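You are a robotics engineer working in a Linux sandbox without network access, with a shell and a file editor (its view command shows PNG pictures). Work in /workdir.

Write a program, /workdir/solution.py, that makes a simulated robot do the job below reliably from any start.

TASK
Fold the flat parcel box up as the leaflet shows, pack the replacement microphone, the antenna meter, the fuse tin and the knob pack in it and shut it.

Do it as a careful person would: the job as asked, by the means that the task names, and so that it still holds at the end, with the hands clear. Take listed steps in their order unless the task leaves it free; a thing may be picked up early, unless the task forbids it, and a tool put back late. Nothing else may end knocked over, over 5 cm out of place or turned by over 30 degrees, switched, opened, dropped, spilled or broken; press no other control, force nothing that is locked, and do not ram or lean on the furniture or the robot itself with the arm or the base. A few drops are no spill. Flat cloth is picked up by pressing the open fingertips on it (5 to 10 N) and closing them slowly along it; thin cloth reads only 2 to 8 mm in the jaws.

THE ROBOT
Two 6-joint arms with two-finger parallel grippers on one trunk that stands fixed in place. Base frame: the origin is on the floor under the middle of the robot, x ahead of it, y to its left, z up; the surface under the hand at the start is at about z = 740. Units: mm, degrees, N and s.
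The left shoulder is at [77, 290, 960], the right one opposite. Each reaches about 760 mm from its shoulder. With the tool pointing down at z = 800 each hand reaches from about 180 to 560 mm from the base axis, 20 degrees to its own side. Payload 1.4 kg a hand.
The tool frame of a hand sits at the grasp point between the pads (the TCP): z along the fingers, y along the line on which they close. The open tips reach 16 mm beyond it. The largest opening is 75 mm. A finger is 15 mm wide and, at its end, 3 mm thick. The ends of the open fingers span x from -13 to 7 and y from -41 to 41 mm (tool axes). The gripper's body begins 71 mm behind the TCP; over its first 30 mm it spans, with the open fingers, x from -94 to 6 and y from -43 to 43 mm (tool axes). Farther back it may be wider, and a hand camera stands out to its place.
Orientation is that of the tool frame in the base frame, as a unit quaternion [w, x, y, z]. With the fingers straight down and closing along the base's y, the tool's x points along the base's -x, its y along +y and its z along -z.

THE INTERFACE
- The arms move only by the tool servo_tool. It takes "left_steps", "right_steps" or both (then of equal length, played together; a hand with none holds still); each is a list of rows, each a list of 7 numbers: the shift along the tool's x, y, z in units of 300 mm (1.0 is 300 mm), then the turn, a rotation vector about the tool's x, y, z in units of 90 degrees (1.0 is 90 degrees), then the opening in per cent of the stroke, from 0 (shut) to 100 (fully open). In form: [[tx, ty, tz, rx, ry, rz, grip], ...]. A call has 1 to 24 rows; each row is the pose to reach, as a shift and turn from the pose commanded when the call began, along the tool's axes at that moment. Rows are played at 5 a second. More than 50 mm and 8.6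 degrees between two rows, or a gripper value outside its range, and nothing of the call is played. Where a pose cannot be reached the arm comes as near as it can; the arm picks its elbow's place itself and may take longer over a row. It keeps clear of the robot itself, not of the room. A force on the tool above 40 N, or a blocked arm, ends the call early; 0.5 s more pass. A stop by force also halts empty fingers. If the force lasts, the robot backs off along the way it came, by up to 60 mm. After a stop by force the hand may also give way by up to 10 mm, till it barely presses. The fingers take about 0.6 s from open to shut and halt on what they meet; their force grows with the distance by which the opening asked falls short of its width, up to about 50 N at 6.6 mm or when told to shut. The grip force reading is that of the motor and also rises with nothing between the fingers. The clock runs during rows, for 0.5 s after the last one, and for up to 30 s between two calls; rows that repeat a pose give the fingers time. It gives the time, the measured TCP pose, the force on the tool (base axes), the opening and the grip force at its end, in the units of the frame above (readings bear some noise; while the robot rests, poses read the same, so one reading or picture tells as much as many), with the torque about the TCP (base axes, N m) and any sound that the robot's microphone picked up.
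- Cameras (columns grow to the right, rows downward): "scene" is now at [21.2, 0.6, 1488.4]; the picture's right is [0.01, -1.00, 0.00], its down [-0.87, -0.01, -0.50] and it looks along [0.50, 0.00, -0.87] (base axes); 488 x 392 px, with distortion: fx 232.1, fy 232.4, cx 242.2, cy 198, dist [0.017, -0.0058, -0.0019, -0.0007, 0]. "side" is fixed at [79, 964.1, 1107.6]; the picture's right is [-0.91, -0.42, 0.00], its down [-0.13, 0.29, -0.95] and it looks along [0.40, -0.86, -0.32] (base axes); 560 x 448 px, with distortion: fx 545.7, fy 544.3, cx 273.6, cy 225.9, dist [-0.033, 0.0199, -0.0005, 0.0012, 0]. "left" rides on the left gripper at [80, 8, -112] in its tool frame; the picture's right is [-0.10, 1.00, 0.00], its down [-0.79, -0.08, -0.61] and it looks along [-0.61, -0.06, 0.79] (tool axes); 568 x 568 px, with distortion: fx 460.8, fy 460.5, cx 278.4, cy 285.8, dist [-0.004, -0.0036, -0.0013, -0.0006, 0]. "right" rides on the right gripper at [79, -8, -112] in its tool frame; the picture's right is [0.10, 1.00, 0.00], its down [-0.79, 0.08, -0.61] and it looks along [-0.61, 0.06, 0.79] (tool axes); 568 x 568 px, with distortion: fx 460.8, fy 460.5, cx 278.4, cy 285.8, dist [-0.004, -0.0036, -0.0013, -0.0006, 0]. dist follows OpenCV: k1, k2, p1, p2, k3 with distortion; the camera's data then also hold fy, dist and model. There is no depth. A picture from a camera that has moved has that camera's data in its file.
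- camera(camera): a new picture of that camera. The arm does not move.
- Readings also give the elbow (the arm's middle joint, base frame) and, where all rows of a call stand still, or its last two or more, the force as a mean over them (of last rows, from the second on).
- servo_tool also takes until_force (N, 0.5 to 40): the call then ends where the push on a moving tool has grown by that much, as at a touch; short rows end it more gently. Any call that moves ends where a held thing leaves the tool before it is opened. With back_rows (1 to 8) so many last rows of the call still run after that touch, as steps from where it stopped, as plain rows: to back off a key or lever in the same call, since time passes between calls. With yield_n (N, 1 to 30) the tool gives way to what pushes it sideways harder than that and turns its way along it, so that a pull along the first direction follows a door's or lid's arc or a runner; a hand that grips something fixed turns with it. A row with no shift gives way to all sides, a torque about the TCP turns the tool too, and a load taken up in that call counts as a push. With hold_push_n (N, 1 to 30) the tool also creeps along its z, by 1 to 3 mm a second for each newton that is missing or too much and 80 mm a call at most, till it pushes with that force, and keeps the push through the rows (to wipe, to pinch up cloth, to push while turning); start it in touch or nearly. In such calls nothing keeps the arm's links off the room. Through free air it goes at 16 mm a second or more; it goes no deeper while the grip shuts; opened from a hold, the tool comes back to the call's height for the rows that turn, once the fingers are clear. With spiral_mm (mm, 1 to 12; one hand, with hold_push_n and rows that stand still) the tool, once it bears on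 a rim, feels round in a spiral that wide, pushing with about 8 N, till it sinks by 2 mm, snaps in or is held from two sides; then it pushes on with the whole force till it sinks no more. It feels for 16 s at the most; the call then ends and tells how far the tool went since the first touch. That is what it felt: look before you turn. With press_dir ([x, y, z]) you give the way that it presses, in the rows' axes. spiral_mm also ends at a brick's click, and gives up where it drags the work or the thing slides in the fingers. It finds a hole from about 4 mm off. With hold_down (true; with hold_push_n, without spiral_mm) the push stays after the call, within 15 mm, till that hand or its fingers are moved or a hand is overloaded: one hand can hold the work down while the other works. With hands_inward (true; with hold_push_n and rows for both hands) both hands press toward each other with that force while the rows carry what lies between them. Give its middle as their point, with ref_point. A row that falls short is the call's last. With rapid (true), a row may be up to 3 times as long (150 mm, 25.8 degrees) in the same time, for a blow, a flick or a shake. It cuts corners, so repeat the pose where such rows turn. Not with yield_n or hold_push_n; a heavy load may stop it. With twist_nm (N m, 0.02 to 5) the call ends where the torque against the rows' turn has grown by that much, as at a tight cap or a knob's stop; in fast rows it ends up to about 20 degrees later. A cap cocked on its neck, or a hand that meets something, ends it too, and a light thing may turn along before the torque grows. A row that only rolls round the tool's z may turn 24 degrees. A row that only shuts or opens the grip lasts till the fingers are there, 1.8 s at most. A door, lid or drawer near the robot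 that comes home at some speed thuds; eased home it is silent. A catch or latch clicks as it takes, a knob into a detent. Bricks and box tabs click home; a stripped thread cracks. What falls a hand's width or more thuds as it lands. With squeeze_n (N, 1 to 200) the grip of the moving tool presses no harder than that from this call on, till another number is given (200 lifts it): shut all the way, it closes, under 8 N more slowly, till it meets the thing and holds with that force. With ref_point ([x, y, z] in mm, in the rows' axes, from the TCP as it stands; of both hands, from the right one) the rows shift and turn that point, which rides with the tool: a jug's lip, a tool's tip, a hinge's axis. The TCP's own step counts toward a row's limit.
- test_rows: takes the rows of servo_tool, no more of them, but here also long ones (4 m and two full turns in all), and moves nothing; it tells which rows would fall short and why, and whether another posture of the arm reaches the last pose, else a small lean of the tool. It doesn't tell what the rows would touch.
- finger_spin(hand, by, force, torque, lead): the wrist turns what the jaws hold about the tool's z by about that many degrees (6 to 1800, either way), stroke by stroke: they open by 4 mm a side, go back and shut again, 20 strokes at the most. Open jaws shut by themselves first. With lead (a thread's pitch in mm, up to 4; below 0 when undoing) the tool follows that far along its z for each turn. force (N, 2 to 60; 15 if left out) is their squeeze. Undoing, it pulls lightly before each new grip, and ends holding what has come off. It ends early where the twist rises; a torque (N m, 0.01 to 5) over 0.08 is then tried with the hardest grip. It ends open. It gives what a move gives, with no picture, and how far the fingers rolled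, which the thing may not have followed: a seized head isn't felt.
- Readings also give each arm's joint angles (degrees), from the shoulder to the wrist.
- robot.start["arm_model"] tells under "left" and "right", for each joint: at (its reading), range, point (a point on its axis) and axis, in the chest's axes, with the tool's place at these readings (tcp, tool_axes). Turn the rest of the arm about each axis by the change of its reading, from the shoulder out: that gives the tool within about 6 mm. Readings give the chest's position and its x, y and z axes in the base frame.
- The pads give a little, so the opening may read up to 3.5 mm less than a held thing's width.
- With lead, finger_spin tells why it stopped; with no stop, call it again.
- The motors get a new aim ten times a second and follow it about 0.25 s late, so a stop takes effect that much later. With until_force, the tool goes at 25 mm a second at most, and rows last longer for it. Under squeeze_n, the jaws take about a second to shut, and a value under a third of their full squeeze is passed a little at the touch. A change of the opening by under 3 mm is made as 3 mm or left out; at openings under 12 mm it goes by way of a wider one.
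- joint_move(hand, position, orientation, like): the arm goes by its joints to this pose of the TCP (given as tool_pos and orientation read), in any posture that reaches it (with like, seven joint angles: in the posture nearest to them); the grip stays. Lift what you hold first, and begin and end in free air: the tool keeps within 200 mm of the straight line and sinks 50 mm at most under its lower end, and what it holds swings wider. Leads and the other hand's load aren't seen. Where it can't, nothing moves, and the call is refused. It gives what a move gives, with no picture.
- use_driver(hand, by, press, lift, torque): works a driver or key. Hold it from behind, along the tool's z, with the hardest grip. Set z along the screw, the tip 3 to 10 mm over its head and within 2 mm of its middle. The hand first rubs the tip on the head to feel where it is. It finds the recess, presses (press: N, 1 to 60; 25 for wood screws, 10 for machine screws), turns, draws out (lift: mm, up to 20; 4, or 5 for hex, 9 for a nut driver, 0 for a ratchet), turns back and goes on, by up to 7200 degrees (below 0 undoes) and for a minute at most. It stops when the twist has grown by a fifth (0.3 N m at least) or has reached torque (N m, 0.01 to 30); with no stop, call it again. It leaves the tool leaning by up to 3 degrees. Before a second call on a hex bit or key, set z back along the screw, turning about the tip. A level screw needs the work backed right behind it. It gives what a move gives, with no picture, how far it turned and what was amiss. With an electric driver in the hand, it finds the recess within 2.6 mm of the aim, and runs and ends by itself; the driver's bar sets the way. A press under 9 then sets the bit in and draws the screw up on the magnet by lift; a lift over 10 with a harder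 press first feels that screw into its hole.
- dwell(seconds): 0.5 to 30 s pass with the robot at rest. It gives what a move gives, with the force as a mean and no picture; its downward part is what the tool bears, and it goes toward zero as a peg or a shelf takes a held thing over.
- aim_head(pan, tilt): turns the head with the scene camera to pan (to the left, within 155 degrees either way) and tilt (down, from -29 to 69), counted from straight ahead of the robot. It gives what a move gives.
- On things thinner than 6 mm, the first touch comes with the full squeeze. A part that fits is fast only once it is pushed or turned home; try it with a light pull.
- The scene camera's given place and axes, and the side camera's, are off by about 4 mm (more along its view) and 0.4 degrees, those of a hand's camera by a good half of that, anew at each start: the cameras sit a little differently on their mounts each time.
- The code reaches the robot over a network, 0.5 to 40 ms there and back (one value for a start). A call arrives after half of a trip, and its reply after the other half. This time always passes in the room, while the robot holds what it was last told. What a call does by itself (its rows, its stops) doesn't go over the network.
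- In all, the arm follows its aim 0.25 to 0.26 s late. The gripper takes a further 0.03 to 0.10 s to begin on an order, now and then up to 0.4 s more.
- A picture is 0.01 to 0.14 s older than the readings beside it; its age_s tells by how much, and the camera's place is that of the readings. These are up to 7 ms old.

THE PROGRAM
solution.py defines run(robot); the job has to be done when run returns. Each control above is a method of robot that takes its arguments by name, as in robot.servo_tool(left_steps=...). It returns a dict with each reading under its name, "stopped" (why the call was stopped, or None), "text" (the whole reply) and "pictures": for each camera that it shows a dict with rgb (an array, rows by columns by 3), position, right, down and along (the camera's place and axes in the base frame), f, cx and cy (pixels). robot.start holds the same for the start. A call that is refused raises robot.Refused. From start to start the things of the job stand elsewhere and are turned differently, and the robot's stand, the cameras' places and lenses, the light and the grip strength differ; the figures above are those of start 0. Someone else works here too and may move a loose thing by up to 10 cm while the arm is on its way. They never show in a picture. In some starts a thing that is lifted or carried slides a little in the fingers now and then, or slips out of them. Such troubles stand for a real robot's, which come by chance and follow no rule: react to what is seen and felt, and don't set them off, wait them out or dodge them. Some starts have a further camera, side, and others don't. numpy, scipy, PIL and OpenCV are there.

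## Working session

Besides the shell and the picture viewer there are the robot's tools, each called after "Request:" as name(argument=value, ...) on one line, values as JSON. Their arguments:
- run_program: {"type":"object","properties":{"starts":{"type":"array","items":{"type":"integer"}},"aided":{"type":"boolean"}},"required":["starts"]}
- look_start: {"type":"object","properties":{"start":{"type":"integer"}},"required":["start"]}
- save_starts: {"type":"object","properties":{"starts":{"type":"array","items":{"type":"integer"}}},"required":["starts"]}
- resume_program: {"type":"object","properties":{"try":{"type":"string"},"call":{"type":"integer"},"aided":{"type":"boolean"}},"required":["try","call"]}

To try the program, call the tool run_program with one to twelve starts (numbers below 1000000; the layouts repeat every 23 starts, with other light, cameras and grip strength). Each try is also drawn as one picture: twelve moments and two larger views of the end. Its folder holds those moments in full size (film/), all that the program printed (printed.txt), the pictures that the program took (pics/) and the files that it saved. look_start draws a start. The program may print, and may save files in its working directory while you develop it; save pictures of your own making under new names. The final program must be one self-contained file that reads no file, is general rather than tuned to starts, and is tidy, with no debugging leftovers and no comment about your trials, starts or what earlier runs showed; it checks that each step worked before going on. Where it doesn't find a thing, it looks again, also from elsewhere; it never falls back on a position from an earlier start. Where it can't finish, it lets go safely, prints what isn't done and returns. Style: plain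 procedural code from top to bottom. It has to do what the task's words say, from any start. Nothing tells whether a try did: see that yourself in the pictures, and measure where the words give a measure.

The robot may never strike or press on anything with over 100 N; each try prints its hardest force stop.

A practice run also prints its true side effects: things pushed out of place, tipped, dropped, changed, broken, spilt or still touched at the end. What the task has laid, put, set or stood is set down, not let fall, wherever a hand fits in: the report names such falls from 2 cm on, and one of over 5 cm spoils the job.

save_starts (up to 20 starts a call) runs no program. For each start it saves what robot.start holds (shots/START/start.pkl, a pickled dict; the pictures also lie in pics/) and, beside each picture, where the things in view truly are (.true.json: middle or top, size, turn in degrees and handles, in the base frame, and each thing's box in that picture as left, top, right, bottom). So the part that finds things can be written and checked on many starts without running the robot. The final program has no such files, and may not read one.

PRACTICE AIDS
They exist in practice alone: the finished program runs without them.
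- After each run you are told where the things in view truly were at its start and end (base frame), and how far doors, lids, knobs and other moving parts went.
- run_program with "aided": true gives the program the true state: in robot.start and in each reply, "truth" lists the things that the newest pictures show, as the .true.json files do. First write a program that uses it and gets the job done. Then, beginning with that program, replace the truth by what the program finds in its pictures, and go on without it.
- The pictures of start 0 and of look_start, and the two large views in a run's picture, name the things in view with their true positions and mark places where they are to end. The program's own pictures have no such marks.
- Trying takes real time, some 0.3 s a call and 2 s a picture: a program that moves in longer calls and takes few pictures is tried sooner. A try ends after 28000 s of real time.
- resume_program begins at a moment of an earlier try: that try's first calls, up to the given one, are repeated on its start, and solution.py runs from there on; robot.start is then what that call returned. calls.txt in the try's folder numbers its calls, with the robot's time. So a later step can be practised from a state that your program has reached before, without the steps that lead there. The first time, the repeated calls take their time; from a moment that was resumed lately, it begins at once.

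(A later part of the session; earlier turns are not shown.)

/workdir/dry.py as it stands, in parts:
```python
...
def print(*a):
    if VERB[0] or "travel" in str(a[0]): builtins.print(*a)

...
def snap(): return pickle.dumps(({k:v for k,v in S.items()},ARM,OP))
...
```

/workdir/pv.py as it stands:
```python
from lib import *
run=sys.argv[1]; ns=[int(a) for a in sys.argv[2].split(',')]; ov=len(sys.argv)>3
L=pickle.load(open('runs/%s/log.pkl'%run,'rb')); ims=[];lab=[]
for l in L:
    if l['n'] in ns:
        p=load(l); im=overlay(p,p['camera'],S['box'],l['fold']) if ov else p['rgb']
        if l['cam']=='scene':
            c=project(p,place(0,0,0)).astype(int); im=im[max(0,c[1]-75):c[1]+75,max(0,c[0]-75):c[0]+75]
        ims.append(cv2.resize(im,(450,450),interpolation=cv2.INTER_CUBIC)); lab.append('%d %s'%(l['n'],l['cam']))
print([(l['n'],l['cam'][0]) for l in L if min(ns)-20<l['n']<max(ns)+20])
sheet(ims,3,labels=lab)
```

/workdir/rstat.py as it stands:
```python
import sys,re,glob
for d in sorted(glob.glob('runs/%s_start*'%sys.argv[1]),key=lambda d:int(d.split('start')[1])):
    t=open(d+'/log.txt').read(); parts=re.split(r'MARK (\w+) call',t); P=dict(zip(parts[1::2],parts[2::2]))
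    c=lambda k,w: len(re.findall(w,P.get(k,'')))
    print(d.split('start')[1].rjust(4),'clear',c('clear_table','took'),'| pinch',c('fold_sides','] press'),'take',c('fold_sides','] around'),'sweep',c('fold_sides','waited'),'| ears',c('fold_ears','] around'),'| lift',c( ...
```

```bash
cd /workdir; python rstat.py 066 | cut -c1-110; sed -n '/MARK fold_front/,$p' runs/066_start69/log.txt | cut -c1-185 | sed 's/ r \[[^]]*\] f / f /' | head -90
```

```text
  31 clear 2 | pinch 4 take 1 sweep 2 | ears 4 | lift 1 crease 1 roll 1 sq 2 | flap 2 grabs 5 | pack 5 | stops
  43 clear 3 | pinch 4 take 1 sweep 2 | ears 4 | lift 1 crease 1 roll 1 sq 2 | flap 2 grabs 5 | pack 4 | stops
  45 clear 4 | pinch 4 take 2 sweep 2 | ears 4 | lift 1 crease 1 roll 1 sq 2 | flap 2 grabs 5 | pack 4 | stops
  47 clear 2 | pinch 4 take 1 sweep 2 | ears 4 | lift 1 crease 1 roll 1 sq 2 | flap 2 grabs 5 | pack 4 | stops
  48 clear 1 | pinch 4 take 1 sweep 2 | ears 4 | lift 1 crease 1 roll 1 sq 2 | flap 2 grabs 5 | pack 4 | stops
  49 clear 3 | pinch 5 take 2 sweep 2 | ears 4 | lift 1 crease 1 roll 1 sq 2 | flap 2 grabs 5 | pack 4 | stops
  50 clear 1 | pinch 4 take 1 sweep 2 | ears 4 | lift 1 crease 1 roll 1 sq 2 | flap 2 grabs 5 | pack 4 | stops
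  51 clear 1 | pinch 6 take 1 sweep 2 | ears 4 | lift 1 crease 1 roll 1 sq 2 | flap 2 grabs 5 | pack 4 | stops
  52 clear 2 | pinch 6 take 2 sweep 2 | ears 4 | lift 1 crease 1 roll 1 sq 2 | flap 2 grabs 5 | pack 5 | stops
  53 clear 1 | pinch 4 take 1 sweep 2 | ears 4 | lift 1 crease 1 roll 1 sq 2 | flap 2 grabs 5 | pack 4 | stops
  62 clear 1 | pinch 4 take 1 sweep 2 | ears 4 | lift 1 crease 1 roll 1 sq 2 | flap 2 grabs 5 | pack 4 | stops
  69 clear 2 | pinch 4 take 1 sweep 2 | ears 4 | lift 1 crease 1 roll 4 sq 0 | flap 0 grabs 0 | pack 0 | stops
MARK fold_front call 477 t 730.8
   look 482 left moved [-1.8  1.5  0.1] share 0.85 n 130 err [-7.  -1.4  0.3]
[485] around l [-98.2  25.7  37.2] e [-1.7  0.7 -0.3] f [0. 0. 0.] op 44.2 0.0 RBE=87 RS=81 box [406, 177, 742] 0 0 
[486] gripped l [-97.6  25.9  36.9] e [-1.1  0.9 -0.6] f [0. 0. 0.] op 2.2 31.0 LS=88 box [406, 177, 742] 1 0 
   look 492 right moved [ 0.7  1.7 -0.3] share 0.88 n 289 err [-5.9 -0.6 -0. ]
[493] tipped l [-97.8  24.1  72.4] e [ 0.5  0.1 -0.7] f [0. 0. 0.] op 2.2 31.1 LS=80 box [404, 178, 762] 1 9 
[497] under r [ -46.2 -185.2    6. ] e [-4.2 -1.2 -1. ] f [0. 0. 0.] op 46.2 0.0  box [405, 178, 764] 1 9 
[499] down l [-99.7  22.7  34.3] e [-1.4 -1.3 -2.8] f [  0.   0. -18.] op 2.2 31.6 FW=6 IW=2 LS=89 WT=3 box [406, 178, 741] 1 0 
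[500] mid r [ -44.  -169.    67.8] e [-2.  -3.  -6.2] f [0.  0.5 1.2] op 46.3 0.4 FW=31 IW=6 WT=7 box [406, 178, 742] 1 0 
[502] lifted r [ -44.3 -123.5  100.8] e [-2.3 -1.5 -2.2] f [0.  1.4 0.6] op 46.3 1.1 FW=61 box [406, 178, 741] 1 0 ROOM 19
   look 508 right moved [0.6 0.7 0.1] share 0.79 n 300 err [-5.1  0.1 -0.4] front 32/31 u0.2 s0.6
MARK lifted call 508 t 780.9
   look 512 left moved [-2.  -3.4  0.6] share 0.91 n 186 err [-7.1 -3.3  0.2]
[517] hold l [-6.9 61.1  0.7] e [-6.9  3.1 -2.5] f [  0.   0. -22.] op 0.0 19.7 FW=30 IW=1 LS=85 WT=1 box [406, 178, 741] 1 0 ROOM 25
   look 524 right moved [0.8 2.  0.2] share 0.89 n 226 err [-6.3 -1.3  0.5] front 32/31 u0.4 s0.9
[527] around r [ -25.9 -133.9   35.2] e [-0.9  0.2 -0.4] f [0. 0. 0.] op 33.3 0.0  box [406, 178, 741] 1 0 
[528] gripped r [ -27.  -131.7   34.6] e [-2.   2.4 -1. ] f [0. 0. 0.] op 2.5 26.0 IW=0 box [406, 178, 741] 1 0 
[529] crease r [ -24.8 -131.6   37.8] e [0.2 4.1 5.2] f [ 0.2 -0.3 -0.4] op 2.5 26.2 FW=33 IW=2 WT=6 box [406, 178, 741] 1 0 
[530] crease r [ -24.7 -131.6   37.4] e [0.3 5.4 8.2] f [ 0.7 -0.1 -1.7] op 2.7 26.0 IW=6 WT=14 box [406, 178, 741] 1 0 
[531] crease r [ -25.4 -132.6   34.9] e [-0.4  5.3  9.2] f [ 1.6  0.4 -3.5] op 2.7 26.5 FW=31 WT=27 box [406, 178, 741] 1 0 
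[532] crease r [ -26.2 -137.5   23.6] e [-1.2  0.9  1.8] f [ 1.9  0.5 -4. ] op 2.7 26.3 FW=19 WT=53 box [406, 178, 741] 1 0 
[533] crease r [ -26.  -138.9   17.8] e [-1.  -0.2  0.1] f [ 2.   0.5 -4.1] op 2.7 26.0 FW=12 WT=72 box [406, 178, 741] 1 0 
[534] crease r [ -25.9 -139.6   15.9] e [-0.9 -0.9  2.4] f [ 2.2  0.6 -4.7] op 2.7 26.3 FW=10 WT=86 box [406, 178, 741] 1 0 
[535] crease r [ -25.7 -138.2   17.8] e [-0.7  0.2  8.8] f [ 2.7  0.5 -6.2] op 2.7 25.9 IW=9 WT=94 box [406, 178, 741] 1 0 ROOM 17
[540] back r [ -23.4 -119.7   51.1] e [ 1.6 -2.7 -0.6] f [ 1.1  1.9 -1.9] op 2.5 25.3 FW=45 IW=1 WT=65 box [406, 178, 741] 1 0 ROOM 25
   look 548 right moved [-0.3  0.8 -0.3] share 0.98 n 173 err [-6.6 -0.5  0.2] front 27/27 u1.0 s1.0 inner -5/2 u1.2 s1.0
[555] raised r [-13.9 -74.1  66.7] e [ 7.7  7.2 21.7] f [0.  2.3 0. ] op 41.6 0.1 FW=90 LFE=97 RFE=101 WT=58 box [406, 178, 741] 1 0 
[556] ready r [  -7.5 -162.5   26.9] e [ 2.5 -2.5 -1.1] f [0. 0. 0.] op 41.4 0.1 FW=49 LFE=88 RFE=83 WT=54 box [406, 178, 741] 1 0 
[557] roll -142 33 r [ -10.2 -143.2   31.6] e [-0.2 -1.2 -1.4] f [-0.   0.1  0.1] op 41.4 0.0  box [406, 178, 741] 1 0 
[558] roll -129 38 r [  -8.1 -131.    36.8] e [ 1.9 -2.  -1.2] f [-0.2  0.4  0.2] op 41.4 0.0 FW=59 box [406, 178, 741] 1 0 
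[559] roll -116 41 r [  -7.6 -117.3   42.9] e [ 2.4 -1.3  1.9] f [-0.3  0.9 -0.2] op 41.4 0.1 FW=68 RFE=84 RS=80 box [406, 178, 741] 1 0 
[560] roll -104 43 r [  -7.1 -103.2   47.6] e [2.9 0.8 4.6] f [-0.4  1.1 -0.6] op 41.4 0.0 FW=77 RFE=86 box [406, 178, 741] 1 0 
[561] roll -94 45 r [ -8.8 -93.5  48.8] e [1.2 0.5 3.8] f [-0.3  1.6 -1.2] op 41.4 0.1 FW=82 RFE=87 WT=58 box [406, 178, 741] 1 0 
[562] roll -86 46 r [ -9.1 -84.3  48.5] e [0.9 1.7 2.5] f [-0.3  1.5 -1.4] op 41.4 0.0 FW=90 LFE=94 RFE=101 WT=59 box [406, 178, 741] 1 0 
[563] roll -81 47 r [ -9.  -79.4  50.2] e [1.  1.6 3.2] f [-0.3  1.6 -1.7] op 41.4 0.1 IW=3 LFE=96 RS=82 WT=64 box [406, 178, 741] 1 0 
[564] roll -81 47 r [ -9.9 -79.7  50.8] e [0.1 1.3 3.8] f [-0.   2.  -2.4] op 41.4 0.0 IW=7 RFE=103 WT=67 box [406, 178, 741] 1 0 
[565] roll -81 46 r [-10.8 -80.   54.1] e [-0.8  1.   8.1] f [ 0.6  3.1 -4. ] op 41.4 0.1 RS=83 WT=69 box [406, 178, 741] 1 0 
[566] roll -81 43 r [-11.6 -79.7  55.3] e [-1.6  1.3 12.3] f [ 1.6  4.4 -6.4] op 41.4 0.0 IW=11 LFE=111 RFE=106 WT=70 box [406, 178, 741] 1 0 
[567] roll -81 38 r [-12.1 -79.3  58.4] e [-2.1  1.7 20.4] f [ 2.4  4.9 -8.4] op 41.4 0.2 IW=18 LFE=108 RS=85 box [406, 178, 741] 1 0 
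[568] roll -81 31 r [-13.1 -79.2  59.7] e [-3.1  1.8 28.7] f [ 2.7  4.3 -8.6] op 41.2 0.1 IW=22 WT=69 box [406, 178, 741] 1 0 
[569] roll -81 22 r [-13.5 -79.7  60. ] e [-3.5  1.3 38. ] f [ 2.8  3.7 -8.8] op 41.2 0.1 IW=28 WT=67 box [406, 178, 741] 1 0 
[570] roll -81 13 r [-13.8 -79.4  55.9] e [-3.8  1.6 42.9] f [ 2.9  3.4 -8.9] op 41.3 0.0 IW=45 LFE=106 LS=87 RFE=104 WT=58 box [406, 178, 741] 1 0 
[571] roll -81 6 r [-11.8 -79.8  52.2] e [-1.8  1.2 46.2] f [ 2.8  3.2 -9. ] op 41.9 2.2 IW=59 LFE=104 RFE=102 WT=50 box [406, 178, 741] 1 0 ROOM 39
   look 582 right moved [ 0.1 -1.5 -0.1] share 1.00 n 139 err [-6.5 -2.   0.1] front 52/52 u0.6 s1.0 inner 23/31 u2.7 s1.0
[590] raised r [-16.  -76.2  64.4] e [ 5.7  5.1 19.4] f [-0.   2.3  0. ] op 41.6 0.1 IW=29 LFE=96 LS=85 RS=81 box [406, 178, 741] 1 0 ROOM 39
[591] ready r [  -7.9 -163.2   25.2] e [ 2.1 -3.2 -2.8] f [0. 0. 0.] op 41.4 0.0 FW=52 LFE=88 RFE=83 box [406, 178, 741] 1 0 
[592] roll -142 33 r [  -8.7 -145.5   29.4] e [ 1.3 -3.5 -3.6] f [-0.2  0.4  0.3] op 41.4 0.0  box [406, 178, 741] 1 0 
[593] roll -129 38 r [  -9.  -131.3   37.1] e [ 1.  -2.3 -0.9] f [-0.3  0.9  0.2] op 41.4 0.1  box [406, 178, 741] 1 0 
[594] roll -116 41 r [  -8.7 -117.7   41.3] e [ 1.3 -1.7  0.3] f [-0.3  1.4 -0. ] op 41.4 0.1 FW=60 WT=52 box [406, 178, 741] 1 0 
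[595] roll -104 43 r [  -7.5 -104.2   48.1] e [ 2.5 -0.2  5.1] f [-0.3  2.1 -0.7] op 41.6 0.1 FW=63 box [406, 178, 741] 1 0 
[596] roll -94 45 r [ -7.9 -95.1  47.4] e [ 2.1 -1.1  2.4] f [-0.3  2.7 -1.2] op 41.6 0.7 FW=71 RFE=85 WT=53 box [406, 178, 741] 1 0 
[597] roll -86 46 r [ -8.4 -85.5  47.5] e [1.6 0.5 1.5] f [-0.4  2.8 -1.4] op 41.6 0.6 FW=81 RFE=88 box [406, 178, 741] 1 0 
[598] roll -81 47 r [ -8.7 -81.4  48.2] e [ 1.3 -0.4  1.2] f [-0.4  3.1 -1.6] op 41.7 1.2 FW=86 RFE=96 box [406, 178, 741] 1 0 
[599] roll -81 47 r [-10.  -78.1  50. ] e [-0.   2.9  3. ] f [-0.3  3.  -1.9] op 41.6 0.5 FW=90 LFE=92 RFE=102 box [406, 178, 741] 1 0 
[600] roll -81 46 r [-10.6 -77.6  52.8] e [-0.6  3.4  6.8] f [ 0.1  3.5 -3.1] op 41.6 0.2 IW=33 LFE=95 WT=51 box [406, 178, 741] 1 0 
[601] roll -81 43 r [-11.7 -77.1  53.5] e [-1.7  3.9 10.5] f [ 0.9  4.3 -5. ] op 41.6 0.9 FW=91 IW=40 LFE=116 RFE=105 WT=49 box [406, 178, 741] 1 0 
[602] roll -81 38 r [-11.2 -76.9  57.1] e [-1.2  4.1 19.1] f [ 2.1  5.4 -8.2] op 41.6 0.8 IW=47 RS=82 WT=46 box [406, 178, 741] 1 0 
[603] roll -81 31 r [-12.4 -76.6  57.9] e [-2.4  4.4 26.9] f [ 2.5  4.6 -8.6] op 41.6 0.1 IW=53 LFE=113 WT=43 box [406, 178, 741] 1 0 
[604] roll -81 22 r [-13.1 -77.3  58.7] e [-3.1  3.7 36.7] f [ 2.7  3.8 -8.8] op 41.6 0.6 RFE=103 box [406, 178, 741] 1 0 
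[605] roll -81 13 r [-12.9 -77.5  57.6] e [-2.9  3.5 44.6] f [ 2.8  3.4 -9. ] op 41.4 0.1  box [406, 178, 741] 1 0 
[606] roll -81 6 r [-13.  -77.6  56.7] e [-3.   3.4 50.7] f [ 2.8  3.1 -9.1] op 41.4 0.0 RS=84 WT=45 box [406, 178, 741] 1 0 
   look 617 right moved [-1.5  0.3  0.1] share 1.00 n 140 err [-8.  -1.7  0.2] front 52/52 u0.6 s1.0 inner 23/31 u2.6 s1.0
[623] raised r [-22.9 -77.5  60.7] e [-1.2  3.8 15.8] f [0.  2.3 0. ] op 41.6 0.7 IW=29 LFE=106 RFE=100 RS=81 WT=49 box [406, 178, 741] 1 0 ROOM 39
[624] ready r [  -9.7 -159.    27.8] e [ 0.3  1.  -0.2] f [0. 0. 0.] op 41.4 0.1 FW=52 LFE=88 RFE=83 box [406, 178, 741] 1 0 
[625] roll -142 33 r [  -9.2 -142.2   34.1] e [ 0.8 -0.2  1.1] f [ 0.   0.2 -0.2] op 41.4 0.1  box [406, 178, 741] 1 0 
[626] roll -129 38 r [  -9.2 -130.8   38. ] e [ 0.8 -1.8  0. ] f [ 0.   0.8 -0.4] op 41.4 0.0  box [406, 178, 741] 1 0 
[627] roll -116 41 r [ -10.3 -119.5   40.2] e [-0.3 -3.5 -0.8] f [ 0.2  1.7 -0.7] op 41.4 0.2 FW=60 WT=51 box [406, 178, 741] 1 0 
[628] roll -104 43 r [  -9.9 -103.7   44.8] e [0.1 0.3 1.8] f [ 0.3  1.9 -0.9] op 41.4 0.1 FW=65 WT=55 box [406, 178, 741] 1 0 
[629] roll -94 45 r [ -9.  -94.2  46.7] e [ 1.  -0.2  1.7] f [ 0.3  2.1 -1.2] op 41.6 0.1 FW=71 RFE=85 box [406, 178, 741] 1 0 
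[630] roll -86 46 r [ -8.1 -86.8  46.9] e [ 1.9 -0.8  0.9] f [ 0.3  2.4 -1.4] op 41.7 0.8 FW=80 RFE=88 box [406, 178, 741] 1 0 
[631] roll -81 47 r [ -7.6 -80.5  48.1] e [2.4 0.5 1.1] f [ 0.1  2.4 -1.4] op 41.7 0.9 FW=87 RFE=99 WT=53 box [406, 178, 741] 1 0 
[632] roll -81 47 r [-10.5 -77.8  48.6] e [-0.5  3.2  1.6] f [ 0.2  2.1 -1.5] op 41.6 0.6 FW=90 LFE=94 RFE=104 box [406, 178, 741] 1 0 
[633] roll -81 46 r [-10.8 -78.1  51.7] e [-0.8  2.9  5.7] f [ 0.6  2.5 -2.4] op 41.6 0.8 IW=32 LFE=96 box [406, 178, 741] 1 0 
[634] roll -81 43 r [-11.1 -77.3  53.2] e [-1.1  3.7 10.2] f [ 1.4  3.3 -4.3] op 41.7 0.7 FW=92 IW=38 LFE=116 RFE=106 WT=50 box [406, 178, 741] 1 0 
[635] roll -81 38 r [-11.7 -77.5  56.5] e [-1.7  3.5 18.5] f [ 2.6  4.6 -7.7] op 41.6 0.5 IW=44 RS=83 WT=48 box [406, 178, 741] 1 0 
[636] roll -81 31 r [-12.1 -77.1  58.7] e [-2.1  3.9 27.7] f [ 2.9  4.2 -8.6] op 41.4 0.1 IW=49 LFE=113 WT=46 box [406, 178, 741] 1 0 
[637] roll -81 22 r [-12.9 -77.   59.6] e [-2.9  4.  37.6] f [ 3.   3.6 -8.9] op 41.3 0.1  box [406, 178, 741] 1 0 
[638] roll -81 13 r [-12.2 -77.5  58.5] e [-2.2  3.5 45.5] f [ 2.9  3.2 -9. ] op 41.3 0.0 IW=51 RFE=105 box [406, 179, 741] 1 0 
[639] roll -81 6 r [-12.3 -77.9  57.3] e [-2.3  3.1 51.3] f [ 2.9  3.1 -9.1] op 41.2 0.1 RS=84 box [406, 179, 741] 1 0 
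   look 648 right moved [ 2.2  0.5 -0.1] share 0.99 n 142 err [-5.8 -1.8  0.3] front 53/53 u0.6 s1.0 inner 23/31 u2.5 s1.0
[654] raised r [-22.4 -82.3  45.8] e [-0.7 -1.   0.9] f [-0.   2.3  0. ] op 41.4 0.0 FW=87 IW=30 LFE=89 RFE=95 RS=80 WT=51 box [406, 179, 741] 1 0 ROOM 39
[655] ready r [  -4.9 -158.4   30. ] e [5.1 1.6 2. ] f [0. 0. 0.] op 41.4 0.1 FW=52 RFE=83 box [406, 179, 741] 1 0 
[656] roll -142 33 r [  -9.9 -142.2   32.7] e [ 0.1 -0.2 -0.3] f [ 0.   0.1 -0. ] op 41.4 0.1  box [406, 179, 741] 1 0 
[657] roll -129 38 r [  -9.1 -129.9   38.3] e [ 0.9 -0.9  0.3] f [ 0.   0.4 -0.2] op 41.4 0.0  box [406, 179, 741] 1 0 
[658] roll -116 41 r [ -10.1 -117.7   41.4] e [-0.1 -1.7  0.4] f [ 0.2  1.  -0.5] op 41.4 0.1 FW=60 box [406, 179, 741] 1 0 
[659] roll -104 43 r [  -9.1 -104.4   44. ] e [ 0.9 -0.4  1. ] f [ 0.2  1.3 -0.7] op 41.4 0.0 FW=66 WT=55 box [406, 179, 741] 1 0 
[660] roll -94 45 r [ -8.8 -95.3  45.7] e [ 1.2 -1.3  0.7] f [ 0.2  1.8 -0.9] op 41.6 0.1 FW=71 RFE=85 WT=57 box [405, 179, 741] 1 0 
[661] roll -86 46 r [ -8.3 -87.   46.3] e [ 1.7 -1.   0.3] f [ 0.2  2.1 -1.1] op 41.7 0.1 FW=80 RFE=92 box [405, 179, 741] 1 0 
[662] roll -81 47 r [ -8.4 -80.5  47.2] e [1.6 0.5 0.2] f [ 0.1  2.1 -1.1] op 41.7 0.4 FW=87 RFE=102 WT=55 box [405, 179, 741] 1 0 
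[663] roll -81 47 r [ -9.4 -78.6  48.1] e [0.6 2.4 1.1] f [ 0.   1.9 -1.1] op 41.6 0.4 FW=90 LFE=93 RFE=108 box [405, 179, 741] 1 0 
```

```bash
cd /workdir && cat > t58.py <<'EOF'
import glob,re,sys
for f in sorted(glob.glob('runs/06[0146]_start*/log.txt')):
    A={}; out=[]; mx={}; step=''; n=0; snap=None; zs=[]; sw=[]
    for l in open(f):
        if l.startswith('MARK'): step=l.split()[1]
        for k,v in re.findall(r'([A-Z]+)=(-?\d+)',l): A[k]=int(v)
        m=re.match(r'\[(\d+)\] (.*?) [lr] \[(.*?)\] e \[(.*?)\]',l)
        if not m: continue
        tag=m[2]; p=list(map(float,m[3].split())); e=list(map(float,m[4].split()))
        if tag=='back' and snap is None: snap=dict(A)
        if tag.startswith('waited ') : sw.append(tag.split()[1])
        if tag=='raised':
            n+=1
            if n==1: out.append('raised v%.0f z%.0f FE %d %d'%(p[1],p[2],A.get('LFE',0),A.get('RFE',0)))
        if tag=='ready' and n==1: out.append('rdy FW%d WT%d FE %d %d'%(A['FW'],A['WT'],A['LFE'],A['RFE']))
        if tag.startswith('roll -81') and n==1:
            zs.append(p[2])
            for k in ('LFE','RFE'): mx[k]=max(mx.get(k,0),A[k])
            if tag=='roll -81 43': out.append('@43: v%.0f z%.0f WT%d IW%d'%(p[1],p[2],A['WT'],A['IW']))
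    if snap: print(f.split('/')[1][:3],f.split('start')[1][:-8].rjust(2),'S %d %d WT%d'%(snap['LS'],snap['RS'],snap['WT']),*out,'max %d %d z%d'%(mx['LFE'],mx['RFE'],max(zs)),'n',n)
EOF
python t58.py | sort -k5,5n | awk 'NR<=14 || NR%4==0'
```

```text
060  1 S 86 85 WT63 raised v-72 z67 FE 95 98 rdy FW42 WT61 FE 87 87 @43: v-81 z51 WT78 IW11 max 97 96 z51 n 1
060  3 S 86 85 WT62 raised v-72 z68 FE 87 89 rdy FW31 WT61 FE 87 86 @43: v-79 z52 WT76 IW12 max 97 97 z52 n 1
060 18 S 86 85 WT62 raised v-73 z66 FE 87 89 rdy FW31 WT60 FE 87 85 @43: v-79 z51 WT75 IW12 max 97 98 z51 n 1
060  0 S 85 86 WT61 raised v-74 z67 FE 94 93 rdy FW48 WT57 FE 87 87 @43: v-79 z50 WT79 IW12 max 97 97 z50 n 1
060  2 S 85 86 WT62 raised v-73 z68 FE 94 94 rdy FW47 WT54 FE 87 86 @43: v-78 z51 WT79 IW10 max 95 96 z51 n 1
060  5 S 85 86 WT62 raised v-71 z69 FE 93 88 rdy FW36 WT59 FE 87 87 @43: v-79 z50 WT82 IW11 max 97 95 z50 n 1
060  6 S 85 86 WT63 raised v-75 z66 FE 94 94 rdy FW49 WT54 FE 87 87 @43: v-79 z50 WT81 IW10 max 95 94 z51 n 1
060  7 S 86 86 WT61 raised v-74 z67 FE 93 93 rdy FW46 WT53 FE 87 87 @43: v-78 z51 WT81 IW10 max 95 95 z51 n 1
060 14 S 85 86 WT64 raised v-73 z67 FE 92 87 rdy FW31 WT60 FE 85 87 @43: v-79 z51 WT76 IW13 max 99 96 z51 n 1
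060 16 S 85 86 WT61 raised v-74 z66 FE 95 95 rdy FW49 WT57 FE 87 85 @43: v-79 z50 WT77 IW11 max 97 96 z51 n 1
060 21 S 85 86 WT57 raised v-75 z65 FE 95 92 rdy FW48 WT57 FE 85 87 @43: v-80 z50 WT77 IW10 max 99 95 z50 n 1
060  4 S 86 87 WT61 raised v-72 z66 FE 95 96 rdy FW47 WT58 FE 87 85 @43: v-79 z51 WT80 IW9 max 94 95 z51 n 1Traceback (most recent call last):
  File "/workdir/t58.py", line 20, in <module>
    if snap: print(f.split('/')[1][:3],f.split('start')[1][:-8].rjust(2),'S %d %d WT%d'%(snap['LS'],snap['RS'],snap['WT']),*out,'max %d %d z%d'%(mx['LFE'],mx['RFE'],max(zs)),'n',n)
                                                                                                                                                 ~~^^^^^^^
KeyError: 'LFE'
```

```bash
cd /workdir && sed -n '/MARK fold_sides/,/MARK fold_front/p' runs/066_start69/log.txt | grep -E "waited|upright|look.* [NF]S" | cut -c1-175 | sed 's/ r \[[^]]*\] f / f /' | tail -16; python pv.py 066_start69 548,582,617
```

```text
[254] upright l [-100.    20.3   44.4] e [-2.   0.3 -0.1] f [1.6 0.  0.2] op 75.0 0.1 LS=86 box [406, 178, 743] 0 1 
[262] waited 10.5 l [-62.4  22.2  26.5] e [-1.6  2.2  0.9] f [ 5.6  0.  -8.9] op 75.0 0.1 LBE=-14 LFE=-14 LS=143 box [407, 178, 741] 0 0 
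   look 267 left moved [-0.5 -1.2 -0.3] share 0.71 n 91 err [-8.1 -2.8  0.1] NS 87/85 u1.0 s0.7
   look 274 left moved [ 3.5 -0.2  0.7] share 0.75 n 99 err [-4.6 -3.   0.7] FS 1/1 u3.1 s0.8
   look 294 left moved [ 0.3  0.6 -0.5] share 0.60 n 76 err [-4.4 -2.5  0.2] FS 21/20 u2.0 s0.6
   look 313 left moved [-0.4  1.   0.3] share 0.47 n 60 err [-4.8 -1.3  0.5] FS 32/31 u1.4 s0.5
   look 313 left moved [-0.4  1.4  0.3] share 0.47 n 60 err [-4.8 -0.9  0.5] FS 32/31 u1.4 s0.5
   look 317 left moved [ 1.6 -0.4  0.1] share 0.74 n 149 err [-2.8 -2.7  0.3] FS 30/31 u2.3 s0.6
   look 329 left moved [-2.5  0.1 -0.3] share 0.70 n 72 err [-5.3 -2.6 -0. ] FS 31/31 u1.6 s0.7
[341] upright l [96.2 19.7 41.3] e [-1.8 -0.3 -3.2] f [-2.4  0.6  1.2] op 75.0 0.0 RS=89 box [407, 178, 742] 0 1 
[352] waited 10.5 l [76.  19.2 29.6] e [8.3 0.2 2.9] f [0. 0. 0.] op 75.0 0.1 RBE=-1 RFE=-1 RS=125 box [407, 178, 741] 0 0 
   look 358 left moved [-0.6  0.9 -0. ] share 0.78 n 90 err [-5.9 -1.7 -0.1] FS 81/81 u0.8 s0.9
[388] waited l [-78.2 -37.5  48.3] e [2.8 4.8 1.9] f [0. 0. 0.] op 2.2 22.1 LFE=152 LS=86 box [406, 177, 742] 0 0 
[425] waited l [ 78.8 -50.3  42.2] e [-2.2 -8.1 -4.2] f [0. 0. 0.] op 3.9 23.8 LS=85 RFE=143 box [406, 177, 742] 0 0 ROOM 36
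[448] waited l [-81.2  40.6  46.5] e [-0.2 -1.7  0.1] f [0. 0. 0.] op 2.4 21.0 LBE=151 box [406, 177, 742] 0 0 
[468] waited l [79.6 43.5 47.6] e [-1.3  1.3  1.2] f [0. 0. 0.] op 2.2 21.3 FW=0 RBE=151 RS=87 box [406, 177, 742] 0 0 
[(548, 'r'), (582, 'r'), (617, 'r')]
```

```bash
cd /workdir; ls; wc -l src/*.py; grep -n "NOTE" runs/066_start69/log.txt | head -30
```

```text
__pycache__
arm.py
cal1.py
cal2.py
cal3.py
cal_views.pkl
ck
dall.sh
dev
dry.py
ds.py
e1.py
e10.py
e11.py
e12.py
e2.py
e3.py
e4.py
e5.py
e6.py
e7.py
e8.py
e9.py
ed.py
ends.py
fit7.pkl
geo.py
lg.sh
lg2.sh
lib.py
mk.sh
mont.py
off.py
old
pics
pv.py
rstat.py
runs
sh.py
shots
solution.py
src
start0
t1.py
t10.py
t11.py
t12.py
t13.py
t14.py
t15.py
t16.py
t17.py
t18.py
t19.py
t2.py
t20.py
t21.py
t22.py
t23.py
t24.py
t25.py
t26.py
t27.py
t28.py
t29.py
t3.py
t30.py
t31.py
t32.py
t33.py
t34.py
t35.py
t36.py
t37.py
t38.py
t39.py
t4.py
t40.py
t41.py
t42.py
t43.py
t44.py
t45.py
t46.py
t47.py
t48.py
t49.py
t5.py
t50.py
t51.py
t52.py
t53.py
t54.py
t55.py
t56.py
t57.py
t58.py
t6.py
t7.py
t8.py
t9.py
tab.py
v
x_lift.py
x_p.py
x_seat.py
x_t.py
x_u.py
   100 src/a_kin.py
   226 src/b_move.py
   307 src/c_see.py
   237 src/cc_track.py
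   170 src/cd_things.py
   304 src/d_survey.py
   113 src/dbg.py
   445 src/e_fold.py
   244 src/f_lid.py
   344 src/g_items.py
    35 src/z_run.py
  2525 total
69:  NOTE 348 stopped in row 2 (left hand): the arm was blocked (hand on something outside); the commanded pose is now the measured one []
```

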